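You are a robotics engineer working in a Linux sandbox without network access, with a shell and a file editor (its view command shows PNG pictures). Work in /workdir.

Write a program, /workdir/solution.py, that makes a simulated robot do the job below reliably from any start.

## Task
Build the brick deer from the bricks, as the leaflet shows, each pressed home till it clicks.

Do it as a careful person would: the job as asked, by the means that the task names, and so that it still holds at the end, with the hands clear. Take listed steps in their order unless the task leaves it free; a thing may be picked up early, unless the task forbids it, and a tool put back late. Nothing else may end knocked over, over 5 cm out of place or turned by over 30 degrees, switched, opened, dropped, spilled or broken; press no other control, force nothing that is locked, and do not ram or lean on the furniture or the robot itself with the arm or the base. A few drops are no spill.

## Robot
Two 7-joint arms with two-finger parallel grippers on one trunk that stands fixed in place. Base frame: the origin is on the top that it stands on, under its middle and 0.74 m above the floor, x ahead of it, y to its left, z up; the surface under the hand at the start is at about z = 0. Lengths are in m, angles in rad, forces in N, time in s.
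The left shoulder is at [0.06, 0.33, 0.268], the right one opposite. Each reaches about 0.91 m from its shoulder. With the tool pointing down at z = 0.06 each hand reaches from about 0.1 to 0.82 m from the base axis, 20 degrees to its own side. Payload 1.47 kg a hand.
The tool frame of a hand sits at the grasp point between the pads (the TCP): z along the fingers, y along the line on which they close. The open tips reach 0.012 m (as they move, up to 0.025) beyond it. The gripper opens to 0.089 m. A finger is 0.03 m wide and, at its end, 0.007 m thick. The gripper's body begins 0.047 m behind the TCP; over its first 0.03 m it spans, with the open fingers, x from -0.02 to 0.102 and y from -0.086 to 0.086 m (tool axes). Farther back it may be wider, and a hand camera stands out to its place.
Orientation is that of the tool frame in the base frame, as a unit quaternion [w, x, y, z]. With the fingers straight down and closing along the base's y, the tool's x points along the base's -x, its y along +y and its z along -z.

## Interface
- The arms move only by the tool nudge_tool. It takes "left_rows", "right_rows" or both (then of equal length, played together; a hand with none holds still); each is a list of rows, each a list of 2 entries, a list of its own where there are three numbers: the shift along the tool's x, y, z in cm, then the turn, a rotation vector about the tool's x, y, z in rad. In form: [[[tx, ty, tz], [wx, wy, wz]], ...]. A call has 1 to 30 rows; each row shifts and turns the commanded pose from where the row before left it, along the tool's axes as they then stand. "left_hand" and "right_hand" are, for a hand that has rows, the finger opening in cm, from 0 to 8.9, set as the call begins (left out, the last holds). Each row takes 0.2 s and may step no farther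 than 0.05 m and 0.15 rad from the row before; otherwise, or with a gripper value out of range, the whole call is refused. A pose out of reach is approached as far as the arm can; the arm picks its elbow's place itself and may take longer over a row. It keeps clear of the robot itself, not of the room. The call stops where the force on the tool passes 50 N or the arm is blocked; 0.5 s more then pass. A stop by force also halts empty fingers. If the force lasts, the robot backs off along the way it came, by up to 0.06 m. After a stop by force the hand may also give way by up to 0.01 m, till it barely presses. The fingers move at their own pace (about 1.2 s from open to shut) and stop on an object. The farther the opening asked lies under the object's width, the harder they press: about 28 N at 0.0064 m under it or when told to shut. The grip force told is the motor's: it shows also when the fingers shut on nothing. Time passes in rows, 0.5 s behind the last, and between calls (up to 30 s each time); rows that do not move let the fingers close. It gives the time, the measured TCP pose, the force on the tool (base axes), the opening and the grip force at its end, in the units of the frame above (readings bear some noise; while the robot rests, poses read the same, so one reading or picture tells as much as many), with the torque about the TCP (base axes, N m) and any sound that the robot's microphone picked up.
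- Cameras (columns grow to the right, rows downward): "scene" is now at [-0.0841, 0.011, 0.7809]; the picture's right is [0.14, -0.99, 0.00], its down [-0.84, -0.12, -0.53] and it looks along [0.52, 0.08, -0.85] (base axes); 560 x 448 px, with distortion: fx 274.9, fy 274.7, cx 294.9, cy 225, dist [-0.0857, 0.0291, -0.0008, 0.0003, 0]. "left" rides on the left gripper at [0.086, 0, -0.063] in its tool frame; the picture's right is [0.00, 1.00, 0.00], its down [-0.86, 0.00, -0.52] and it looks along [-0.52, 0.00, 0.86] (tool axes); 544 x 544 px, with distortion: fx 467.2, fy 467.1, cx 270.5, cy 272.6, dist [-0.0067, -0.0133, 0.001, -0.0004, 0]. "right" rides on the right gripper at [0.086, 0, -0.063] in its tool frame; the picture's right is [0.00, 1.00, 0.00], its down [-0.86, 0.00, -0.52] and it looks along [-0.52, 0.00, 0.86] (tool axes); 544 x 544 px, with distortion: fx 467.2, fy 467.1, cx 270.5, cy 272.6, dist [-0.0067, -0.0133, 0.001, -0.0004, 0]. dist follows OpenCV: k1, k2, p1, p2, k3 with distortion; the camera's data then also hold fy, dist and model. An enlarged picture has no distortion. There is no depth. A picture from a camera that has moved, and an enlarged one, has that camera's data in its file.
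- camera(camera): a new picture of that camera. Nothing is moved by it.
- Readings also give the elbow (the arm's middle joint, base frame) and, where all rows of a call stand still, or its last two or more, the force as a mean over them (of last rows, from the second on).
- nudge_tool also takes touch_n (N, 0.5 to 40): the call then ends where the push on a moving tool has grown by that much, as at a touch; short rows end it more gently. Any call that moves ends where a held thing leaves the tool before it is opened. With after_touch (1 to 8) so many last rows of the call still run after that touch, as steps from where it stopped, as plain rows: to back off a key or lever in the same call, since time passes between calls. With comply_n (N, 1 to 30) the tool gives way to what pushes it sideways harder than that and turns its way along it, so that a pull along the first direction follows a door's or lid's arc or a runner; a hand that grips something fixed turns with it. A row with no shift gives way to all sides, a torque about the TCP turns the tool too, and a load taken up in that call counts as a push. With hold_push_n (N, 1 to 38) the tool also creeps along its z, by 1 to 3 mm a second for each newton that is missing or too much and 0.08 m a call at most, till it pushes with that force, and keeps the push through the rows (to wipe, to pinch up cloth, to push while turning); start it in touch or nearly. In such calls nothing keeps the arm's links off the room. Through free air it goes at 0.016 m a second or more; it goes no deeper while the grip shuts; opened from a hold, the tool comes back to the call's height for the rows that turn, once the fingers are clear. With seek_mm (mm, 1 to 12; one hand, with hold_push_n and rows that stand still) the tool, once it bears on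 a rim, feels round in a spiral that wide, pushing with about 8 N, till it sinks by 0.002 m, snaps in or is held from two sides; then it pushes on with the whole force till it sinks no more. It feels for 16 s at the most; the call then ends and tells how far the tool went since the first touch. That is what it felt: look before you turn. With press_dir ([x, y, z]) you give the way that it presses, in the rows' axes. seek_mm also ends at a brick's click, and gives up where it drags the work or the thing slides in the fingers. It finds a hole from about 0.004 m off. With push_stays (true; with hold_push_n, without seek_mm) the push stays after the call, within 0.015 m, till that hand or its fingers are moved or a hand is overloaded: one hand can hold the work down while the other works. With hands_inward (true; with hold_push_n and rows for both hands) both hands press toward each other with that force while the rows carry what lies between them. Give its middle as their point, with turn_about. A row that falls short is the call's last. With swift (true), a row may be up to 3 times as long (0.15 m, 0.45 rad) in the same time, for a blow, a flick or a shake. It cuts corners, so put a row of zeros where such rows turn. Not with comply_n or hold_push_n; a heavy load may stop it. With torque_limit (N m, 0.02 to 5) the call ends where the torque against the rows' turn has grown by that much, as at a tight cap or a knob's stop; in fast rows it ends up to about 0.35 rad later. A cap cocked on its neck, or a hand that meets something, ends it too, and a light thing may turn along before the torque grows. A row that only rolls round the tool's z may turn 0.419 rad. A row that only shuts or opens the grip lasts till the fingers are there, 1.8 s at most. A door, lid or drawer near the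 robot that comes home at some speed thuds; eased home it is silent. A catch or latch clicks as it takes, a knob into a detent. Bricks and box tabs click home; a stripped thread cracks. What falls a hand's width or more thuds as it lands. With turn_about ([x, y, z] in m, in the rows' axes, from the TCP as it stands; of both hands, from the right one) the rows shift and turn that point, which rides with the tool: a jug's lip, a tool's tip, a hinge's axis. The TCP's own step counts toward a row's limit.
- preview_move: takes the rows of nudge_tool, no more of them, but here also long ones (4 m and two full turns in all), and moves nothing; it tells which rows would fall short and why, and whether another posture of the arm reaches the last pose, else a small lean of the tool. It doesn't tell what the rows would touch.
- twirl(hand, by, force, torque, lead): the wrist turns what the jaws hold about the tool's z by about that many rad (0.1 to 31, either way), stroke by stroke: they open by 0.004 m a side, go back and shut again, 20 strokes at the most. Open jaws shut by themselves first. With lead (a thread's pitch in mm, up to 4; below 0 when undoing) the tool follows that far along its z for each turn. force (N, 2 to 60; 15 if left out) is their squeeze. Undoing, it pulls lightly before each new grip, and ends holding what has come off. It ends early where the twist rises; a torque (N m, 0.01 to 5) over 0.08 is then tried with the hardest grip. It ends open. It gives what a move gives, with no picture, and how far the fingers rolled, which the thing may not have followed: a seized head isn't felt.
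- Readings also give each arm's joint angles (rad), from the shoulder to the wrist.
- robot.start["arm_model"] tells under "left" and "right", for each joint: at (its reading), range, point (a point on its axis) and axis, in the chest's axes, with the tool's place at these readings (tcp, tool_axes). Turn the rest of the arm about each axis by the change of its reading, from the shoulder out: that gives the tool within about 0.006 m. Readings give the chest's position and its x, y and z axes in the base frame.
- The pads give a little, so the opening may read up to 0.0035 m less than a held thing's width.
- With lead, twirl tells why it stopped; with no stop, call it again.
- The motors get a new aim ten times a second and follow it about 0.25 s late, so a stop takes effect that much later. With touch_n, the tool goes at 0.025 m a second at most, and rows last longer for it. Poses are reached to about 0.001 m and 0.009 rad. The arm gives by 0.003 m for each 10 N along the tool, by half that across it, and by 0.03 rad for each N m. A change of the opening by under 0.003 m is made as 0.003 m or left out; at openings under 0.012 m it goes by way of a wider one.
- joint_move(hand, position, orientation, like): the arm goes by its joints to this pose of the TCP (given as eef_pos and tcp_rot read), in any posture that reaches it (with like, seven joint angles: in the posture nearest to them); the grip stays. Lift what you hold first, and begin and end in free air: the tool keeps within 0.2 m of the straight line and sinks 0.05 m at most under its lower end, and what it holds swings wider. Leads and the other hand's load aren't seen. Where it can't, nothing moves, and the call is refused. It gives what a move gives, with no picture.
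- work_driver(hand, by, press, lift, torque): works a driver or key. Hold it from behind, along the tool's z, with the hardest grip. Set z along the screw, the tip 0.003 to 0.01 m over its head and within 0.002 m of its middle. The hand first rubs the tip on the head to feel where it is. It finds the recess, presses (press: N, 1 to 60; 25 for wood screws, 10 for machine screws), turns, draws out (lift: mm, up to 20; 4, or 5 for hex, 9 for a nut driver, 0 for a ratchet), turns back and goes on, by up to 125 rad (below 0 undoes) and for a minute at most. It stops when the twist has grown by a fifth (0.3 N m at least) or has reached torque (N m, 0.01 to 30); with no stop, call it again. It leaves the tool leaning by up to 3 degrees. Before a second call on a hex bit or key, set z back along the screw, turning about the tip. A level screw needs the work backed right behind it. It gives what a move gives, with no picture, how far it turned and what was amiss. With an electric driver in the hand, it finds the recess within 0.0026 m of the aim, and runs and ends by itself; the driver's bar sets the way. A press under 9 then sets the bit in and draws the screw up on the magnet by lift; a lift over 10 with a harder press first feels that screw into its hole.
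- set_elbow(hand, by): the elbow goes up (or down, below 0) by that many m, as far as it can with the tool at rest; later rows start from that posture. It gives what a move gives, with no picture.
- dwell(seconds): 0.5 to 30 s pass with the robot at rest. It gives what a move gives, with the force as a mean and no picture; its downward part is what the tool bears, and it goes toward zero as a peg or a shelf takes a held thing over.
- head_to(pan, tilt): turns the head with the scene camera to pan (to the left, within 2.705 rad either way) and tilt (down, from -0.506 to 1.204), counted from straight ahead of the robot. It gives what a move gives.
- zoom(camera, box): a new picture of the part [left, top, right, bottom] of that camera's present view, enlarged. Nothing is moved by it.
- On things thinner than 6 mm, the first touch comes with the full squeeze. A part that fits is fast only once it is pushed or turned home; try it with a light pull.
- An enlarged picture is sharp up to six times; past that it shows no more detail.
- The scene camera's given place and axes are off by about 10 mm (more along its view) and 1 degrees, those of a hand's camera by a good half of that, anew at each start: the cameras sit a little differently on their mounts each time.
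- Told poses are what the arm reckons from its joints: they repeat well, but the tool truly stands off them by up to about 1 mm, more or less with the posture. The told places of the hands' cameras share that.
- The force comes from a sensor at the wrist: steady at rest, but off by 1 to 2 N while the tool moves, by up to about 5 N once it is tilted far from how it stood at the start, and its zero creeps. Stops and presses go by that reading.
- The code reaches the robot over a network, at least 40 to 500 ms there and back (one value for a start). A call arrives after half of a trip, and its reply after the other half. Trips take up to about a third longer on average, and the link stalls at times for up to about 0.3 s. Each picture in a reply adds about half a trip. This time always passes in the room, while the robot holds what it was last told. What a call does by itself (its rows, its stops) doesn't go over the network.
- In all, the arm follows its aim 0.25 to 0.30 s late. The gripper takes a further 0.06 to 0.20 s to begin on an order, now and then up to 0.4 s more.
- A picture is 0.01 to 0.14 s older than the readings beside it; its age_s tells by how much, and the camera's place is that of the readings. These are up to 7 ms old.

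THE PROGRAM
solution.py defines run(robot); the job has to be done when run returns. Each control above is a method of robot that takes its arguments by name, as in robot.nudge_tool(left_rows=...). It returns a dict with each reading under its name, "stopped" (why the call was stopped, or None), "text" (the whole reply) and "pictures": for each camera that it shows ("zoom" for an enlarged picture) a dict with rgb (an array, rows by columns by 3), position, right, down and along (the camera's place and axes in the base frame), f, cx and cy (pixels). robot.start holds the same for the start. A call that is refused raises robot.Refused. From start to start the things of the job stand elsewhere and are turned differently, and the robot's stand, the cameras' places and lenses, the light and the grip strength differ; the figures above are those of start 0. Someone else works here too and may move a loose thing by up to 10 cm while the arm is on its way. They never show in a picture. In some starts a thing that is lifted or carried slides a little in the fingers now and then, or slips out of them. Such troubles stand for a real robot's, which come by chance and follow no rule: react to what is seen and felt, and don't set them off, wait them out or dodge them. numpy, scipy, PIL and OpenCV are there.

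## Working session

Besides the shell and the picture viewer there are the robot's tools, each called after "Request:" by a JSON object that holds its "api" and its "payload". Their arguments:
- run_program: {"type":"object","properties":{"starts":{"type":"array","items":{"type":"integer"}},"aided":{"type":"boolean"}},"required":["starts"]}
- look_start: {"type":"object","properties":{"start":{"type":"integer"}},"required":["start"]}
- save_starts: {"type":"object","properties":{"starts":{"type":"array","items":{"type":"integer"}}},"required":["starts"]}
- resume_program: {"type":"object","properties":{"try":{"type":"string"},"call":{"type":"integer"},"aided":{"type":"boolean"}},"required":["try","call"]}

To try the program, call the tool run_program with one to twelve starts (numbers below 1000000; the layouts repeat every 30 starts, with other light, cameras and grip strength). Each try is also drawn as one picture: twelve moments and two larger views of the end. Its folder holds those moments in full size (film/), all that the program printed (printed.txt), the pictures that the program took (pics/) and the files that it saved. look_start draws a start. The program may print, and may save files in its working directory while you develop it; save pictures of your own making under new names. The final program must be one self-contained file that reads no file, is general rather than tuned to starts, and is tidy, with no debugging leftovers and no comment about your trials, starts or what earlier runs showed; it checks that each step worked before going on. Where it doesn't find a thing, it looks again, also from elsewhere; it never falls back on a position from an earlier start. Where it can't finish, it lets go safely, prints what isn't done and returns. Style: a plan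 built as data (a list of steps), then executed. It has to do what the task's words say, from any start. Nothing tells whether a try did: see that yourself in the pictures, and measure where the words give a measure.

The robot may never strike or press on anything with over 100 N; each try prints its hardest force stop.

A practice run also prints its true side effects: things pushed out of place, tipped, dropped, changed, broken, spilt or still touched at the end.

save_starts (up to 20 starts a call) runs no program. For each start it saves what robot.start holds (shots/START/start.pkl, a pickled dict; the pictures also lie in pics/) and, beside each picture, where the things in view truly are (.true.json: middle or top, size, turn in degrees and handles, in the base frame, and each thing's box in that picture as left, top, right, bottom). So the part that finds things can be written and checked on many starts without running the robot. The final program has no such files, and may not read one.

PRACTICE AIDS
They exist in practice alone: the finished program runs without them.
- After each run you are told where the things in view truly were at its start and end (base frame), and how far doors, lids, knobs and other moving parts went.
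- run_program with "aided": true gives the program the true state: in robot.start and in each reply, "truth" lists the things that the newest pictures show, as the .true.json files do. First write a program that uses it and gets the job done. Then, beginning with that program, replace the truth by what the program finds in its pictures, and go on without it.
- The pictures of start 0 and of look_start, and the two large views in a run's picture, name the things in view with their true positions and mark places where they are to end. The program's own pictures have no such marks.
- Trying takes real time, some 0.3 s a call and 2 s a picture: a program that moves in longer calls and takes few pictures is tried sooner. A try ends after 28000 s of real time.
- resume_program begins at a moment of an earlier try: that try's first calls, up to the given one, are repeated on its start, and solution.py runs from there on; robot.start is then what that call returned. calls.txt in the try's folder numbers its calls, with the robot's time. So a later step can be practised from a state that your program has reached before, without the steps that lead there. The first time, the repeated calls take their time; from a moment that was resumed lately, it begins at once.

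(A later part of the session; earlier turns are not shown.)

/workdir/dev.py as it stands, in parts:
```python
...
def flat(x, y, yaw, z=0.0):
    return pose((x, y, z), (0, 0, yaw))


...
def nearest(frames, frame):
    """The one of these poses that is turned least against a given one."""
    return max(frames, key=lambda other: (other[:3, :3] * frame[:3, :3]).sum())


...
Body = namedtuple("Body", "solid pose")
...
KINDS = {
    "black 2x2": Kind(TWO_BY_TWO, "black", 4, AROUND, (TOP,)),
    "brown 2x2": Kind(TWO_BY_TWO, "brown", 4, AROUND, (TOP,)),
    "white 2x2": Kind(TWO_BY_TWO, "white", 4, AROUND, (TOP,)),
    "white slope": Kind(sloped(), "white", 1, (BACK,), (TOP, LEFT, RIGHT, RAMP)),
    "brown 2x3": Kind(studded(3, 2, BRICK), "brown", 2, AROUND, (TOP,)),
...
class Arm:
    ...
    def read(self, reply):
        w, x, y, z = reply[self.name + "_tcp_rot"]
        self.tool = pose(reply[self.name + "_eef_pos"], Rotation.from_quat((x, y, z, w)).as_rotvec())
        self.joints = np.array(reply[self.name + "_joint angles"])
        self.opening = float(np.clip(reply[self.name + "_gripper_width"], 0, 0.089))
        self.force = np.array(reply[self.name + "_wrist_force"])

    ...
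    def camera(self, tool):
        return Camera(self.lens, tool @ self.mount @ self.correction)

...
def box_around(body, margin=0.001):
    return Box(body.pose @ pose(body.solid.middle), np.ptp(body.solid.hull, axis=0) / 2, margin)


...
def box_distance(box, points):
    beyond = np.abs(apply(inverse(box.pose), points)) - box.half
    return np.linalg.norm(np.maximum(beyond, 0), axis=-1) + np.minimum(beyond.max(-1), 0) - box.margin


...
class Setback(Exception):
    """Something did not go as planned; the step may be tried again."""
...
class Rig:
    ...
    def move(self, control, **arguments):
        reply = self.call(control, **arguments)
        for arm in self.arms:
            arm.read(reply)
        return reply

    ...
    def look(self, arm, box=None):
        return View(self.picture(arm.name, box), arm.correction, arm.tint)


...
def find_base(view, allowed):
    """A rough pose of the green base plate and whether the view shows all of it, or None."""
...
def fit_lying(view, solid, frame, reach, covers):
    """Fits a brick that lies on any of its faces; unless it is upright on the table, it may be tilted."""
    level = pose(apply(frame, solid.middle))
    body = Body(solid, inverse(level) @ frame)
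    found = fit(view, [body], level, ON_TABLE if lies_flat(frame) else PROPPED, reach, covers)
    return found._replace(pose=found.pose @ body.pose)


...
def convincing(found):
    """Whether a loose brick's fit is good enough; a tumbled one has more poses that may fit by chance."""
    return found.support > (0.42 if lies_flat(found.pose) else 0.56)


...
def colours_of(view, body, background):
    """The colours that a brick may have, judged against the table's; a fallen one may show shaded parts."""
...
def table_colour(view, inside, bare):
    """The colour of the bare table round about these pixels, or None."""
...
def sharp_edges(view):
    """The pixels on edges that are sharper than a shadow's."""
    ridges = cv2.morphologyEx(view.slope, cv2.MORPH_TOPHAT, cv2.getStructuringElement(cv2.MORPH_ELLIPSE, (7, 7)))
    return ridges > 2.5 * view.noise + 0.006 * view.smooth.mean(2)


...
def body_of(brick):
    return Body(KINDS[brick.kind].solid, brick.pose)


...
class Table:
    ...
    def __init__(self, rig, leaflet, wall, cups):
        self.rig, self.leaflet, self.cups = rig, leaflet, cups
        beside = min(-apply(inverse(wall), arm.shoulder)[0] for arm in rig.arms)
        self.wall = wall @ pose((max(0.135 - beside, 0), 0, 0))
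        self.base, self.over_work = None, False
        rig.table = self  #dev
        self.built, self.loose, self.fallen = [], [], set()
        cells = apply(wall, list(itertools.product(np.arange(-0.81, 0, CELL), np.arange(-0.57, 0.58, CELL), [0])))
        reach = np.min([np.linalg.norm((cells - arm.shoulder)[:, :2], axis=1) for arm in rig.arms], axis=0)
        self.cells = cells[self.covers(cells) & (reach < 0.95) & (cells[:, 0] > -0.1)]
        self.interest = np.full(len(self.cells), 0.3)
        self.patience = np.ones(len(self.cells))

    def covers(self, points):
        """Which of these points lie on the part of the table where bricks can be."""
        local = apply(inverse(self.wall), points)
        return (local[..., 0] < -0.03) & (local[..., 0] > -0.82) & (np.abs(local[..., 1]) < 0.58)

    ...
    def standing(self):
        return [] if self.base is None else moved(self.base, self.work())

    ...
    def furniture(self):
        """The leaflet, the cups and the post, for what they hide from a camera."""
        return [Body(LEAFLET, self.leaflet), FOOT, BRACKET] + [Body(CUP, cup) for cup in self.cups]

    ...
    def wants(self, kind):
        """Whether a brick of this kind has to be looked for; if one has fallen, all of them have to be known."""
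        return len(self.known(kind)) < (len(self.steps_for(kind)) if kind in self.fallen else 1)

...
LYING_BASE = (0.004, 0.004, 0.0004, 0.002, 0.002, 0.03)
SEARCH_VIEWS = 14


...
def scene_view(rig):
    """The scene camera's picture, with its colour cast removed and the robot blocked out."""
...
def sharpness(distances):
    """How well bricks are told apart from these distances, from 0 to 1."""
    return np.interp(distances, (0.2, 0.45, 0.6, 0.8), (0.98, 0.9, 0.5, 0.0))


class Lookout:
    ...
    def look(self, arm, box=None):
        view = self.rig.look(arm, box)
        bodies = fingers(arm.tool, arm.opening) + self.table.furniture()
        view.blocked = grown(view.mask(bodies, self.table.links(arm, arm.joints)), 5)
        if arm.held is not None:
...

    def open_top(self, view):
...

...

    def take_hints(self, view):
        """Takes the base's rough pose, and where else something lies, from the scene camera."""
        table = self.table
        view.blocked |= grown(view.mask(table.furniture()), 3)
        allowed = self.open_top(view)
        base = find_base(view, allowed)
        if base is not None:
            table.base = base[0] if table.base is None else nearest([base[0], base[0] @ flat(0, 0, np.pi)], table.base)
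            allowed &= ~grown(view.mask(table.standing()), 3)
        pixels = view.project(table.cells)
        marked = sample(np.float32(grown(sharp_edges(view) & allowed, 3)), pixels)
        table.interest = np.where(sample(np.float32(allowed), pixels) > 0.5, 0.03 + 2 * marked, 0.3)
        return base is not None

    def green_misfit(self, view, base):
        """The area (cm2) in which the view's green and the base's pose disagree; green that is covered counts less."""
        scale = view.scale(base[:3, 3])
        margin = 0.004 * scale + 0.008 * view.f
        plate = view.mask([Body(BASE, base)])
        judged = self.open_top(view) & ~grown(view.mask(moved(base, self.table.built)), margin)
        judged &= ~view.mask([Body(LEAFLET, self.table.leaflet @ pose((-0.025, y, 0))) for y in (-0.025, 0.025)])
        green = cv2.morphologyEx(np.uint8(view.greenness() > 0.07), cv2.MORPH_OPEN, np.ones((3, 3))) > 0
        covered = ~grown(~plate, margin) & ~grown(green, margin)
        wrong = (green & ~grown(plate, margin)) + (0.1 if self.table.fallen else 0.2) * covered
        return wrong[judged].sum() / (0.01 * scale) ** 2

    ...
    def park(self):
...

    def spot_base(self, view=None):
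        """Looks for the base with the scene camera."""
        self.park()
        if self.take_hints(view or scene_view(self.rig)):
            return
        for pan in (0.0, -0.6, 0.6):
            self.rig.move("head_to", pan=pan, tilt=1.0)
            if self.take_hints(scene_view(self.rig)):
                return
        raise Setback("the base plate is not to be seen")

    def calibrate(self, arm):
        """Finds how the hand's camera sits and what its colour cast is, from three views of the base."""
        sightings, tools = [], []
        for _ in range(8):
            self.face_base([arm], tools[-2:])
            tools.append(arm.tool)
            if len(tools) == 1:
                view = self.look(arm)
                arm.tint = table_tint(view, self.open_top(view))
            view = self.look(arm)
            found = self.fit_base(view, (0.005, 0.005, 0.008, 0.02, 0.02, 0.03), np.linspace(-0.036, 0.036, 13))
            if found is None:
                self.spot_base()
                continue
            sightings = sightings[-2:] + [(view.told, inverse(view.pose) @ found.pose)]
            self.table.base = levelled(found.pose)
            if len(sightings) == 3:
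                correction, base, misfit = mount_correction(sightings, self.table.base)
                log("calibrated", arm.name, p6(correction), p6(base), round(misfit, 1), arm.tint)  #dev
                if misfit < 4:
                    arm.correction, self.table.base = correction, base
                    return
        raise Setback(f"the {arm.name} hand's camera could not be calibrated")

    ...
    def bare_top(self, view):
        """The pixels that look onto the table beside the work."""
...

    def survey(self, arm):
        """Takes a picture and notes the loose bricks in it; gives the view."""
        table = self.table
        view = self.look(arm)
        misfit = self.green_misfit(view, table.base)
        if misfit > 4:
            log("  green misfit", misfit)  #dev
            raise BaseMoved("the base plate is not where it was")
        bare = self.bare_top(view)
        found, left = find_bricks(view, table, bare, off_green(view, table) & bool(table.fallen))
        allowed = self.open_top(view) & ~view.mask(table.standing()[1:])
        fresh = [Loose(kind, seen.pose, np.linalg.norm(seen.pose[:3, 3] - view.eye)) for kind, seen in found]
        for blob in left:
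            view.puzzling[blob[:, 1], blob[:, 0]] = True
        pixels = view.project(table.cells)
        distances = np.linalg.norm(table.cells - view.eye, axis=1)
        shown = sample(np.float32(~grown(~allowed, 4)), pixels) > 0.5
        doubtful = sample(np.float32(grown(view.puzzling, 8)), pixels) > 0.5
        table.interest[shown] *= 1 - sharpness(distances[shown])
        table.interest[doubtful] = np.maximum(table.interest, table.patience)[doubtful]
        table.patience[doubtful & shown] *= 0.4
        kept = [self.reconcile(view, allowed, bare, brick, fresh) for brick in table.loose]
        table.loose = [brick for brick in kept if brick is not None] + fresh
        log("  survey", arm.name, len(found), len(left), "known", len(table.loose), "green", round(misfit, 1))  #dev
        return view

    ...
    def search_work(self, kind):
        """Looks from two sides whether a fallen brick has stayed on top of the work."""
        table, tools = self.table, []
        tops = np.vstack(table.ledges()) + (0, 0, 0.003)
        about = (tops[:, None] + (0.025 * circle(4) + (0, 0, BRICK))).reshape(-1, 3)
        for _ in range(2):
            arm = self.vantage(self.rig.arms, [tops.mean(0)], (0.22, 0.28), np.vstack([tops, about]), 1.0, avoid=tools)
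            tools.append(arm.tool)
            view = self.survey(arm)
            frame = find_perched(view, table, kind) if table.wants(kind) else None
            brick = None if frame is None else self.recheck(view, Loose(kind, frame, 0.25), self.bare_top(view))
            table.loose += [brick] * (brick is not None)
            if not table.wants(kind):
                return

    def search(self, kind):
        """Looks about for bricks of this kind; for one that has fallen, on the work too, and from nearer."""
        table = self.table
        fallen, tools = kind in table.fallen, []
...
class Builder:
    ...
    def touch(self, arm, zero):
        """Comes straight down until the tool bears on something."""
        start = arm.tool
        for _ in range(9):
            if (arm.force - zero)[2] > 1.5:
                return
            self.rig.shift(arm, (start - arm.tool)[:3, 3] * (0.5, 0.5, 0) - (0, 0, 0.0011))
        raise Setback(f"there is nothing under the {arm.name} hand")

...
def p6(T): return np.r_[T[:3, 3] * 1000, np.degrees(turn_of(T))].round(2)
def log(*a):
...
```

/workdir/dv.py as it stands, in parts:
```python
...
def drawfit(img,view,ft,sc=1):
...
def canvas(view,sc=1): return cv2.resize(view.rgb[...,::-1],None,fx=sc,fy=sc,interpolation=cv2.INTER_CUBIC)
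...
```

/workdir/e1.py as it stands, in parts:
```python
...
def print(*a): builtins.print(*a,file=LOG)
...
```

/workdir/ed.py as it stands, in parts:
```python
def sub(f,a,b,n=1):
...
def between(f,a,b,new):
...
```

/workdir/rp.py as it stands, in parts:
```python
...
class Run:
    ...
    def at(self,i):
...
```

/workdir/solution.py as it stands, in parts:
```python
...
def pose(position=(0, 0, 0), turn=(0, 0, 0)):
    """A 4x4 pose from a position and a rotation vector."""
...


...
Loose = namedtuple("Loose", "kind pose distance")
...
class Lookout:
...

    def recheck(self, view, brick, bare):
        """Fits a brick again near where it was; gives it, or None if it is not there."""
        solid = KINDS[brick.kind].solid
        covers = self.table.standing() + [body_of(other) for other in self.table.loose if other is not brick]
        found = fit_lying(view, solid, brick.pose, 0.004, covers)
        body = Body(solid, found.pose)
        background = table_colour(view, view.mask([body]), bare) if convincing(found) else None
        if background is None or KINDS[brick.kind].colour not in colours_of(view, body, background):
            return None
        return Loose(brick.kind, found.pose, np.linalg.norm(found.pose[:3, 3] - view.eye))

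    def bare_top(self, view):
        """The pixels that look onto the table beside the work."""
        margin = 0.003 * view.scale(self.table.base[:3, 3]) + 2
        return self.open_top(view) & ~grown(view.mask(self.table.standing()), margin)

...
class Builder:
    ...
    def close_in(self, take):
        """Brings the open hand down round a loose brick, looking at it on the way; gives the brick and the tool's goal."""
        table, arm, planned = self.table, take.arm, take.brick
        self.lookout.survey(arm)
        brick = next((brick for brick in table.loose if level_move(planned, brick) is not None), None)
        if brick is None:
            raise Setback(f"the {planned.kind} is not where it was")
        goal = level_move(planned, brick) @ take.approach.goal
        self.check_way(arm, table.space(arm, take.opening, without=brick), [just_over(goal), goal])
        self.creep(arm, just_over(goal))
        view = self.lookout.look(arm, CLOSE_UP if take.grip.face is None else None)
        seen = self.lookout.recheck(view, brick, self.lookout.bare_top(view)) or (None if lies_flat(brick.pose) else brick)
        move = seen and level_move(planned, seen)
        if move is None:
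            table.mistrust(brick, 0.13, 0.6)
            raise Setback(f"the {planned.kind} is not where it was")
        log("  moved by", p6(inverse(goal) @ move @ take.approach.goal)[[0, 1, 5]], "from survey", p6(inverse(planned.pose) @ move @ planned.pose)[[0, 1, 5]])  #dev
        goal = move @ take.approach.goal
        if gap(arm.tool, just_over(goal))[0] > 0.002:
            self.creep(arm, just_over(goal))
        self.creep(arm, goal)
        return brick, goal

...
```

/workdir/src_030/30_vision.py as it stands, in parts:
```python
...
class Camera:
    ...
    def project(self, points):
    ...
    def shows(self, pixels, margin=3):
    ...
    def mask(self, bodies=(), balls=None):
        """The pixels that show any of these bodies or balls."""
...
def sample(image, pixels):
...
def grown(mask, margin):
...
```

View /tmp/a.png

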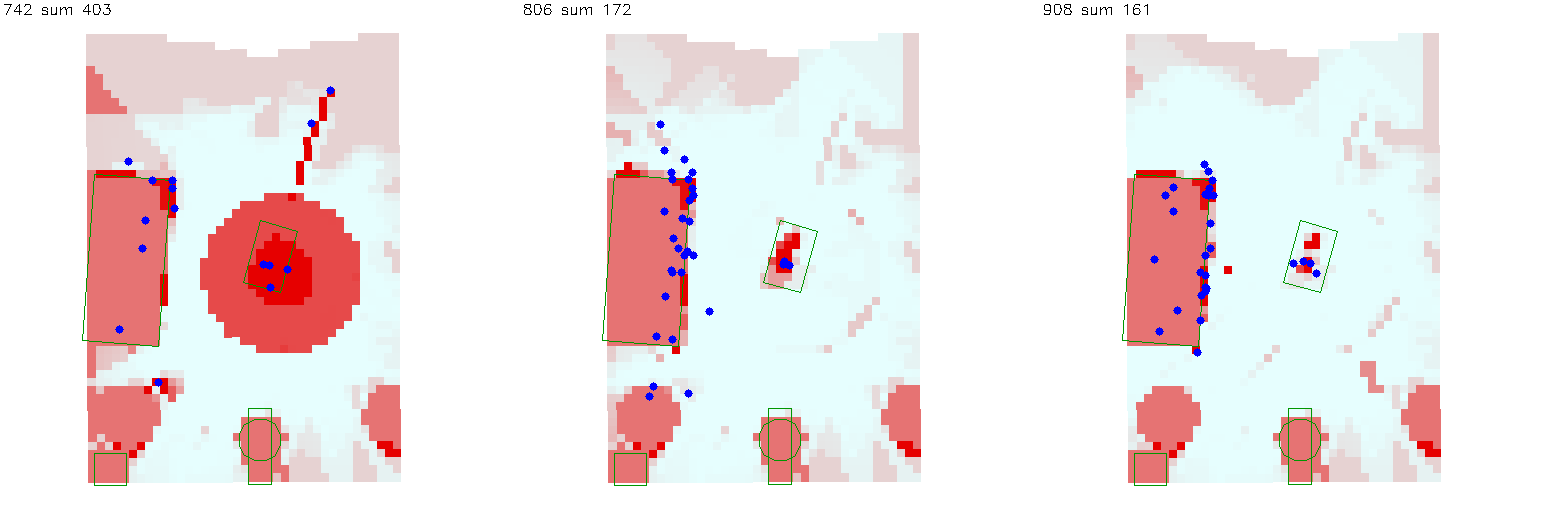

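```bash
cd /workdir && python3 - <<'P'
from ed import *
sub('60','''        self.cells = cells[self.covers(cells) & (reach < 0.95) & (cells[:, 0] > -0.1)]
''','''        free = np.min([box_distance(box_around(body), cells) for body in self.furniture()], axis=0)
        self.cells = cells[self.covers(cells) & (free > 0.01) & (reach > 0.09) & (reach < 0.95) & (cells[:, 0] > -0.1)]
''')
between('65','    def take_hints(','    def green_misfit(','''    def take_hints(self, view):
        """Makes the cells worth a look where the scene camera shows something unknown, and those that it cannot see."""
        table = self.table
        known = table.furniture() + table.standing() + [body_of(brick) for brick in table.loose]
        allowed = self.open_top(view) & ~grown(view.mask(known), 3)
        pixels = view.project(table.cells)
        marked = sample(np.float32(grown(sharp_edges(view) & allowed, 3)), pixels)
        shown = sample(np.float32(allowed), pixels) > 0.5
        table.interest = np.where(shown, 0.03 + 2 * marked, np.maximum(table.interest, 0.1))

''')
between('65','    def spot_base(','    def calibrate(','''    def spot_base(self, view=None):
        """Takes the base's rough pose from the scene camera."""
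        table = self.table
        self.park()
        for pan in (None, 0.0, -0.6, 0.6):
            if pan is not None:
                self.rig.move("head_to", pan=pan, tilt=1.0)
            view = view if view and pan is None else scene_view(self.rig)
            found = find_base(view, self.open_top(view) & ~grown(view.mask(table.furniture()), 3))
            if found is not None:
                turns = [found[0], found[0] @ flat(0, 0, np.pi)]
                table.base = turns[0] if table.base is None else nearest(turns, table.base)
                self.take_hints(view)
                return
        raise Setback("the base plate is not to be seen")

''')
sub('65','''        table.interest[shown] *= 1 - sharpness(distances[shown])
''','''        table.interest *= 1 - sharpness(distances) * np.where(shown, 1, 0.15 * view.shows(pixels))
''')
sub('65','''            if not table.wants(kind):
                return
            aims =''','''            if not table.wants(kind):
                return
            if count == VIEWS_BEFORE_HINTS:
                self.park()
                self.take_hints(scene_view(self.rig))
            aims =''')
sub('65','SEARCH_VIEWS = 14\n','SEARCH_VIEWS, VIEWS_BEFORE_HINTS = 16, 5\n')
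sub('80','''        for _ in range(9):
            if (arm.force - zero)[2] > 1.5:''','''        for _ in range(12):
            if (arm.force - zero)[2] > 1.5:''')
P
./build.sh; grep -n "def shows" -A4 src/20_solids.py src/30_vision.py; grep -n "def project" -A10 src/20_solids.py src/30_vision.py; d=runs/030_start5; sed -n 825,900p $d/log.txt | grep -v "ledge\|travel" | sed 's/  */ /g' | cut -c1-120
```

```text
src/30_vision.py:39:    def shows(self, pixels, margin=3):
src/30_vision.py-40-        return ((pixels >= margin) & (pixels <= self.shape - 1 - margin)).all(-1)
src/30_vision.py-41-
src/30_vision.py-42-    def scale(self, point):
src/30_vision.py-43-        """Pixels to the metre at this point."""
src/30_vision.py:24:    def project(self, points):
src/30_vision.py-25-        local = (points - self.eye) @ self.pose[:3, :3]
src/30_vision.py-26-        return self.centre + self.f * local[..., :2] / np.maximum(local[..., 2:], 1e-3)
src/30_vision.py-27-
src/30_vision.py-28-    def rays(self, pixels):
src/30_vision.py-29-        return (np.asarray(pixels, float) - self.centre) / self.f @ self.pose[:3, :2].T + self.pose[:3, 2]
src/30_vision.py-30-
src/30_vision.py-31-    def ground(self, pixels, height=0.0):
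src/30_vision.py-32-        """Where the rays of these pixels meet a level plane."""
src/30_vision.py-33-        rays = self.rays(pixels)
src/30_vision.py-34-        return self.eye + rays * (height - self.eye[2]) / np.minimum(rays[..., 2:], -1e-3)
SETBACK test drop
STEP left antler's top call 936
 LOST at [411.1 -92.3 200.4 131.62 122.45 -0.36] 0.0
 survey right 0 2 known 0 green 0.0
 perched [-53.86 2.72 97.36 -93.85 97.57 -47.41] 0.43 [ -45.95 -6.09 107. 106.85 -100.11 16.06] 0.55
 survey right 1 1 known 1 green 0.0
 take beige 1x4 plate left [ 369.32 -138.36 19.23 3.73 -14.08 17.26] (0, 0, -1) to (0, 0, -1) lean -0.25 0.016 0.92
 survey left 1 1 known 1 green 0.1
SETBACK the beige 1x4 plate is not where it was
STEP left antler's top call 948
 take beige 1x4 plate left [ 362.23 -139.32 9.54 2.06 -7.03 17. ] (0, 0, -1) to (0, 0, -1) lean -0.55 0.016 2.71
 survey left 0 4 known 1 green 0.1
 moved by [-1.44 -0.09 0.03] from survey [ 1.75 -0.04 -0.09]
 HEARD 956 nudge_tool stopped in row 2 (left hand): the held thing left the tool; the commanded pose is now the measured
 gripped 0.0 [-0.34 -0.99 -3.42 0.47 0.27 0.04] [ 0.6 -0.6 0.9]
SETBACK the brick is not in the left hand
STEP left antler's top call 956
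 LOST at [ 381.8 -134.5 45.6 -21.8 147.33 5.57] 0.0
 survey right 0 2 known 0 green 0.0
 survey right 1 0 known 1 green 0.0
 take beige 1x4 plate left [ 373.4 -139.73 18.24 -1.82 -14.29 25.69] (0, 0, -1) to (0, 0, -1) lean -0.4 0.017 1.84
 survey left 1 1 known 1 green 0.1
SETBACK the beige 1x4 plate is not where it was
STEP left antler's top call 973
 take beige 1x4 plate left [ 365.59 -141.66 10.09 -3.17 -7.86 26.15] (0, 0, -1) to (0, 0, -1) lean -0.55 0.017 3.3
 survey left 1 2 known 1 green 0.2
 moved by [0.27 0.2 0.05] from survey [ 3.46 0.33 -0.27]
 gripped 0.0 [-1. -0.7 -2.32 -0.08 -0.29 -0.19] [ 1.1 -0.2 4.7]
SETBACK the brick is not in the left hand
STEP left antler's top call 981
 LOST at [ 382.6 -133.4 44.6 -33.26 144.95 9.44] 0.0
 survey right 0 3 known 0 green 0.0
 survey right 1 2 known 1 green 0.0
 take beige 1x4 plate left [ 369.7 -125.59 19.28 -10.18 -13.23 3.93] (0, 0, -1) to (0, 0, -1) lean -0.25 0.019 1.96
 survey left 1 2 known 1 green 0.1
SETBACK the beige 1x4 plate is not where it was
STEP left antler's top call 997
 take beige 1x4 plate left [ 365.61 -124.76 6.29 -13.37 -8.86 4. ] (0, 0, -1) to (0, 0, -1) lean -0.4 0.019 4.59
 survey left 1 1 known 1 green 0.1
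 moved by [ 0. 0. -0.] from survey [-4.75 -0.32 2.2 ]
 gripped 0.0165 [ 0.17 -0.98 -0.12 0.11 0.17 -0.1 ] [ 1.2 -0.2 0.7]
```

```bash
cd /workdir && python3 t36.py 030_start5 "(0.436,-0.024,0.008)" 632 840 | head -20; d=runs/030_start5; grep -n " take beige 1x2\|SETBACK" $d/log.txt | sed 's/  */ /g' | cut -c1-110 | sed -n 8,30p;  d=runs/030_start13; grep -n " take white 2x2\|SETBACK the white 2x2" $d/log.txt | sed 's/  */ /g' | cut -c1-130
```

```text
121 639 0.41 [270. 310.] 1.509 472.8
122 641 0.34 [184. 176.] 1.509 343.9
123 643 0.29 [291. 485.] 1.509 306.6
130 667 0.39 [165. 277.] 1.0 210.2
131 671 0.39 [370. 217.] 0.085 207.4
138 700 0.42 [277. 312.] 1.0 180.4
146 726 0.39 [167. 219.] 0.4 167.9
147 728 0.39 [370. 216.] 0.034 166.1
155 759 0.17 [276. 205.] 0.16 161.2
156 761 0.12 [274. 293.] 0.003 160.9
161 786 0.57 [118. 503.] 0.0 163.4
162 790 0.23 [ 45. 306.] 0.0 154.1
165 799 0.31 [386.  94.] 0.0 151.6
168 821 0.31 [385.  95.] 0.0 157.1
548: take beige 1x2 right [ 606.73 -181.94 0.01 -0.01 -0. 16.43] (0, 0, -1) to None lean 0.0 0.032 0.0
559:SETBACK test drop
619:SETBACK the left arm was stopped: stopped (left hand): the force on the tool passed its limit at 74 N (the
622:SETBACK the left arm was stopped: stopped (left hand): the force on the tool passed its limit at 355 N (th
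629:SETBACK there is no place to look from
631:SETBACK there is no place to look from
678: take beige 1x2 right [434.88 -24.15 0.01 0.01 -0. 3.36] (0, 0, -1) to (0, 0, -1) lean -0.4 0.032 2.11
699: take beige 1x2 right [403.6 77.17 0. 0. -0. -90. ] (0, 0, -1) to None lean -0.0 0.032 0.16
732: take beige 1x2 left [105.82 -39.67 0.03 0. -0. 62.13] (0, 0, -1) to (0, 0, -1) lean -0.4 0.032 0.49
744: take beige 1x2 right [403.6 77.17 0. 0. 0. 45. ] (0, 0, -1) to None lean 0.0 0.032 0.0
825:SETBACK test drop
843:SETBACK the beige 1x4 plate is not where it was
851:SETBACK the brick is not in the left hand
869:SETBACK the beige 1x4 plate is not where it was
876:SETBACK the brick is not in the left hand
894:SETBACK the beige 1x4 plate is not where it was
419: take white 2x2 right [809.42 -84.43 0.05 -0. 0. 57.27] (0, 0, -1) to (0, 0, -1) lean 0.5 0.032 0.57
422:SETBACK the white 2x2 is not where it was
426: take white 2x2 right [806.63 -83.63 0.05 -0. -0. 57.04] (0, 0, -1) to (0, 0, -1) lean 0.5 0.032 0.57
429:SETBACK the white 2x2 is not where it was
433: take white 2x2 right [807.94 -84.37 0.04 0. -0.01 56.96] (0, 0, -1) to (0, 0, -1) lean 0.5 0.032 0.85
436:SETBACK the white 2x2 is not where it was
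440: take white 2x2 right [807.2 -83.76 0.03 -0. -0.01 56.96] (0, 0, -1) to (0, 0, -1) lean 0.5 0.032 1.03
443:SETBACK the white 2x2 is not where it was
447: take white 2x2 right [807.08 -82.81 0.07 0.01 -0. 56.98] (0, 0, -1) to (0, 0, -1) lean -0.4 0.032 1.24
458: take white 2x2 left [ 308.5 21.01 0. -0. 0. -135. ] (0, 0, -1) to None lean -0.0 0.032 0.49
478: take white 2x2 right [496.71 -84.69 68.69 0.9 3.9 0.85] (0, 0, -1) to (0, 0, -1) lean 0.0 0.032 1.12
489: take white 2x2 right [288.65 41.15 0. 0. 0. -44.94] (0, 0, -1) to None lean 0.0 0.032 0.26
```

View /tmp/a.png

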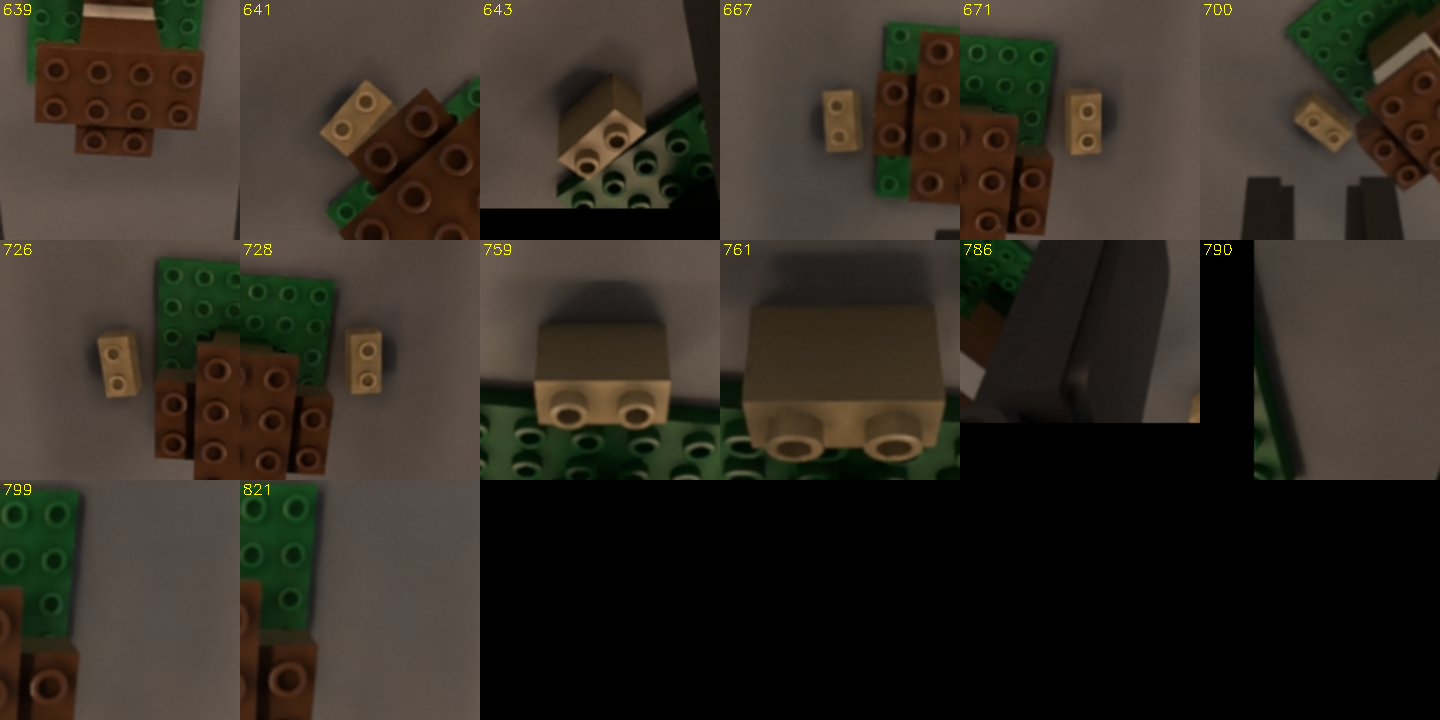

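```bash
cd /workdir && d=runs/030_start13; sed -n 417,424p $d/log.txt | cut -c1-120; cat > t38.py <<'P'
from rp import *
import dev
r=Run('runs/030_start13'); L=open('runs/030_start13/log.txt').read().split('\n')
c=[int(l.split()[-1]) for l in L[415:446] if l.startswith('STEP')]; print(c)
ims=[]
for i,s in enumerate(r.st):
    if c[0]<s['call']<=c[1]+2:
        rig,t,lo,b,arm,view=r.at(i); view=lo.look(arm); br=[x for x in t.loose if x.kind=='white 2x2']; print(s['call'],r.fs[i][-12:],p6(arm.tool),len(br))
        im=canvas(view,1)
        for x in br:
            f=fit_lying(view,KINDS[x.kind].solid,x.pose,0.004,[]); body=Body(KINDS[x.kind].solid,f.pose); bg=table_colour(view,view.mask([body]),lo.bare_top(view))
            print('  ',p6(x.pose),p6(f.pose),f.support,convincing(f),bg,bg is not None and colours_of(view,body,bg)); drawfit(im,view,f,1)
        ims.append(im)
cv2.imwrite('/tmp/a.png',np.hstack(ims[:4]))
P
python3 t38.py; grep -n "def colours_of" -A32 src/55_bricks.py;  grep -n "def table_colour" -A12 src/55_bricks.py
```

```text
  confirm 140 0.7
STEP chest call 507
 take white 2x2 right [809.42 -84.43   0.05  -0.     0.    57.27] (0, 0, -1) to (0, 0, -1) lean 0.5 0.032 0.57
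  travel right 1 0.01 [0.049  0.0486]
  survey right 1 0 known 8 green 0.0
SETBACK the white 2x2 is not where it was
STEP chest call 513
  travel right 1 0.02 [0.05 0.05]
[507, 513, 521, 529, 537]
511 63_right.png [ 789.1  -117.    107.4  -142.6   -77.92  -36.03] 1
   [809.42 -84.43   0.05  -0.     0.    57.27] [807.33 -83.4    0.1   -0.     0.    56.99] 0.9580261521996098 True [107.6619 106.903  107.1379] ['white']
513 65_right.png [ 801.7   -91.6    53.7  -142.33  -77.53  -36.84] 1
   [807.33 -83.4    0.11  -0.     0.    56.99] [807.27 -83.37   0.07  -0.01   0.01  57.08] 0.913530931606347 True [88.2158 88.1405 88.7107] ['brown']
89:def colours_of(view, body, background):
90-    """The colours that a brick may have, judged against the table's; a fallen one may show shaded parts."""
91-    colours = view.smooth[~grown(~view.mask([body]), 1.5) & ~view.blocked] / background
92-    if len(colours) < 20:
93-        return []
94-    lit = colours[colours.sum(1) >= np.percentile(colours.sum(1), 65)]
95-    return [colour_name(colours)] if lies_flat(body.pose) else [colour_name(lit), colour_name(colours)]
96-
97-
98-def table_colour(view, inside, bare):
99-    """The colour of the bare table round about these pixels, or None."""
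100-    scale = view.scale(view.ground(np.argwhere(inside).mean(0)[::-1]))
101-    distance = cv2.distanceTransform(np.uint8(~inside), cv2.DIST_L2, 3) / scale
102-    for reach in (0.014, 0.08):
103-        around = bare & (distance > 0.004) & (distance < reach)
104-        if around.sum() > 30:
105-            return np.median(view.smooth[around], axis=0) + 1
106-    return None
107-
108-
109-def likely_bricks(view, table, blob, background):
110-    """The likeliest kinds and poses for a brick in a blob; only a kind that has been dropped may be tumbled."""
111-    placings = table.placings(view.ground(blob.mean(0), 0.012), main_directions(view, blob))
112-    guesses = [(*slide_into(view, solid, frame, blob), solid) for solid, frame in placings]
113-    guesses = sorted((guess for guess in guesses if guess[0] > 0), key=lambda guess: -guess[0])
114-    result, wanted = [], 4 + len(guesses) // 8
115-    for value, frame, solid in guesses[:2 * wanted]:
116-        if len(result) < wanted and value > 0.3 * guesses[0][0]:
117-            names = [KIND_NAMES.get((solid, colour)) for colour in colours_of(view, Body(solid, frame), background)]
118-            names = [name for name in names if table.steps_for(name) and (name in table.fallen or lies_flat(frame))]
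119-            result += [(name, frame) for name in names[:1]]
120-    return result
121-
98:def table_colour(view, inside, bare):
99-    """The colour of the bare table round about these pixels, or None."""
100-    scale = view.scale(view.ground(np.argwhere(inside).mean(0)[::-1]))
101-    distance = cv2.distanceTransform(np.uint8(~inside), cv2.DIST_L2, 3) / scale
102-    for reach in (0.014, 0.08):
103-        around = bare & (distance > 0.004) & (distance < reach)
104-        if around.sum() > 30:
105-            return np.median(view.smooth[around], axis=0) + 1
106-    return None
107-
108-
109-def likely_bricks(view, table, blob, background):
110-    """The likeliest kinds and poses for a brick in a blob; only a kind that has been dropped may be tumbled."""
```

View /tmp/a.png

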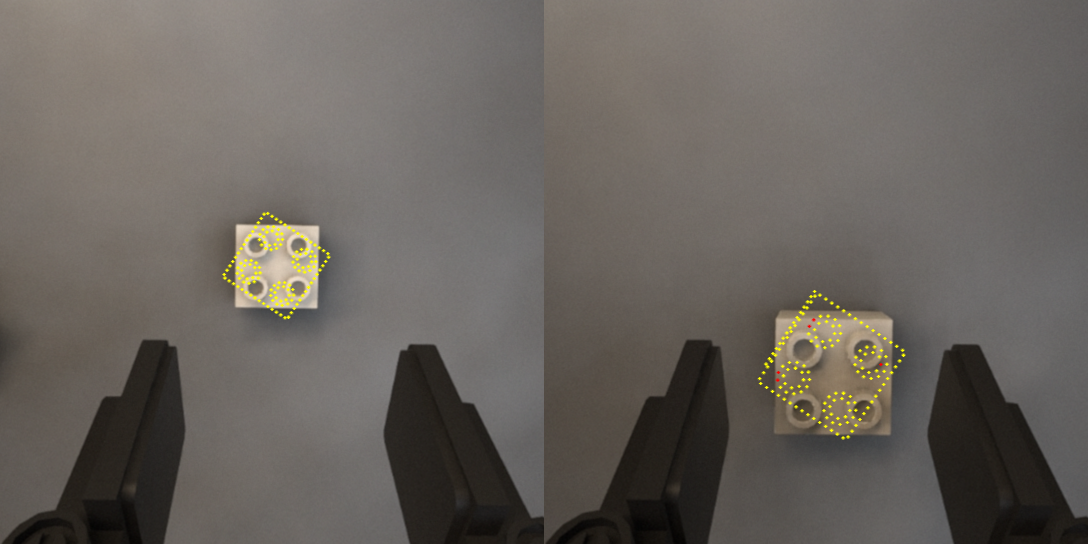

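```bash
cd /workdir && python3 - <<'P'
from ed import *
between('65','    def recheck(','    def bare_top(','''    def refit(self, view, brick):
        """Fits a brick's shape again near where it was; gives the brick, or None if it is not there."""
        covers = self.table.standing() + [body_of(other) for other in self.table.loose if other is not brick]
        found = fit_lying(view, KINDS[brick.kind].solid, brick.pose, 0.004, covers)
        return Loose(brick.kind, found.pose, np.linalg.norm(found.pose[:3, 3] - view.eye)) if convincing(found) else None

    def recheck(self, view, brick, bare):
        """Like refit, but the colour has to be right too."""
        seen = self.refit(view, brick)
        background = seen and table_colour(view, view.mask([body_of(seen)]), bare)
        if background is None or KINDS[brick.kind].colour not in colours_of(view, body_of(seen), background):
            return None
        return seen

''')
sub('80','self.lookout.recheck(view, brick, self.lookout.bare_top(view)) or (None','self.lookout.refit(view, brick) or (None')
P
./build.sh; python3 unused.py solution.py | head; grep -n "def colour_name" -A16 src/55_bricks.py; grep -h SETBACK runs/02[89]_*/log.txt | sed 's/left\|right/_/g' | cut -c1-80 | sort | uniq -c | sort -rn
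```

```text
arg to_right brick
def run
import time
import os
def restore
var PICS 2503
lines 2526 long [(552, 128), (873, 196), (1245, 153), (1457, 146), (2168, 164), (2178, 238), (2285, 127), (2515, 141), (2516, 164), (2517, 169)]
78:def colour_name(colours):
79-    red, green, blue = colours.T
80-    warmth = (red - blue) / (red + blue + 0.1)
81-    yellowness = (green - blue) / (green + blue + 0.1) - (red - green) / (red + green + 0.1)
82-    if np.median(warmth) > 0.1:
83-        return "beige" if yellowness.mean() > 0.042 else "brown"
84-    if np.percentile(red + green + blue, 15) > 3 * 0.62:
85-        return "white"
86-    return "brown" if np.percentile(warmth, 75) > 0.15 else "black"
87-
88-
89-def colours_of(view, body, background):
90-    """The colours that a brick may have, judged against the table's; a fallen one may show shaded parts."""
91-    colours = view.smooth[~grown(~view.mask([body]), 1.5) & ~view.blocked] / background
92-    if len(colours) < 20:
93-        return []
94-    lit = colours[colours.sum(1) >= np.percentile(colours.sum(1), 65)]
     15 SETBACK no hand can reach a black 2x2
      8 SETBACK the _ arm was stopped: stopped (_ hand): the held thing _ the tool; the 
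      4 SETBACK the white slope is not where it was
      4 SETBACK the brown 2x2 is not where it was
      3 SETBACK the brick is not in the _ hand
      3 SETBACK the beige 1x2 is not where it was
      2 SETBACK the work is not where it was
      2 SETBACK the way down is not clear
      2 SETBACK the black 2x2 is not where it was
      2 SETBACK the _ hand was stopped on its way down
      1 SETBACK there is no clear way for the _ arm
      1 SETBACK the brown 2x6 is not where it was
      1 SETBACK the brick is not in its seat
      1 SETBACK something lies where the white 2x2 was to be laid
      1 SETBACK something lies where the black 2x2 was to be laid
      1 SETBACK no brown 2x2 is to be found
```

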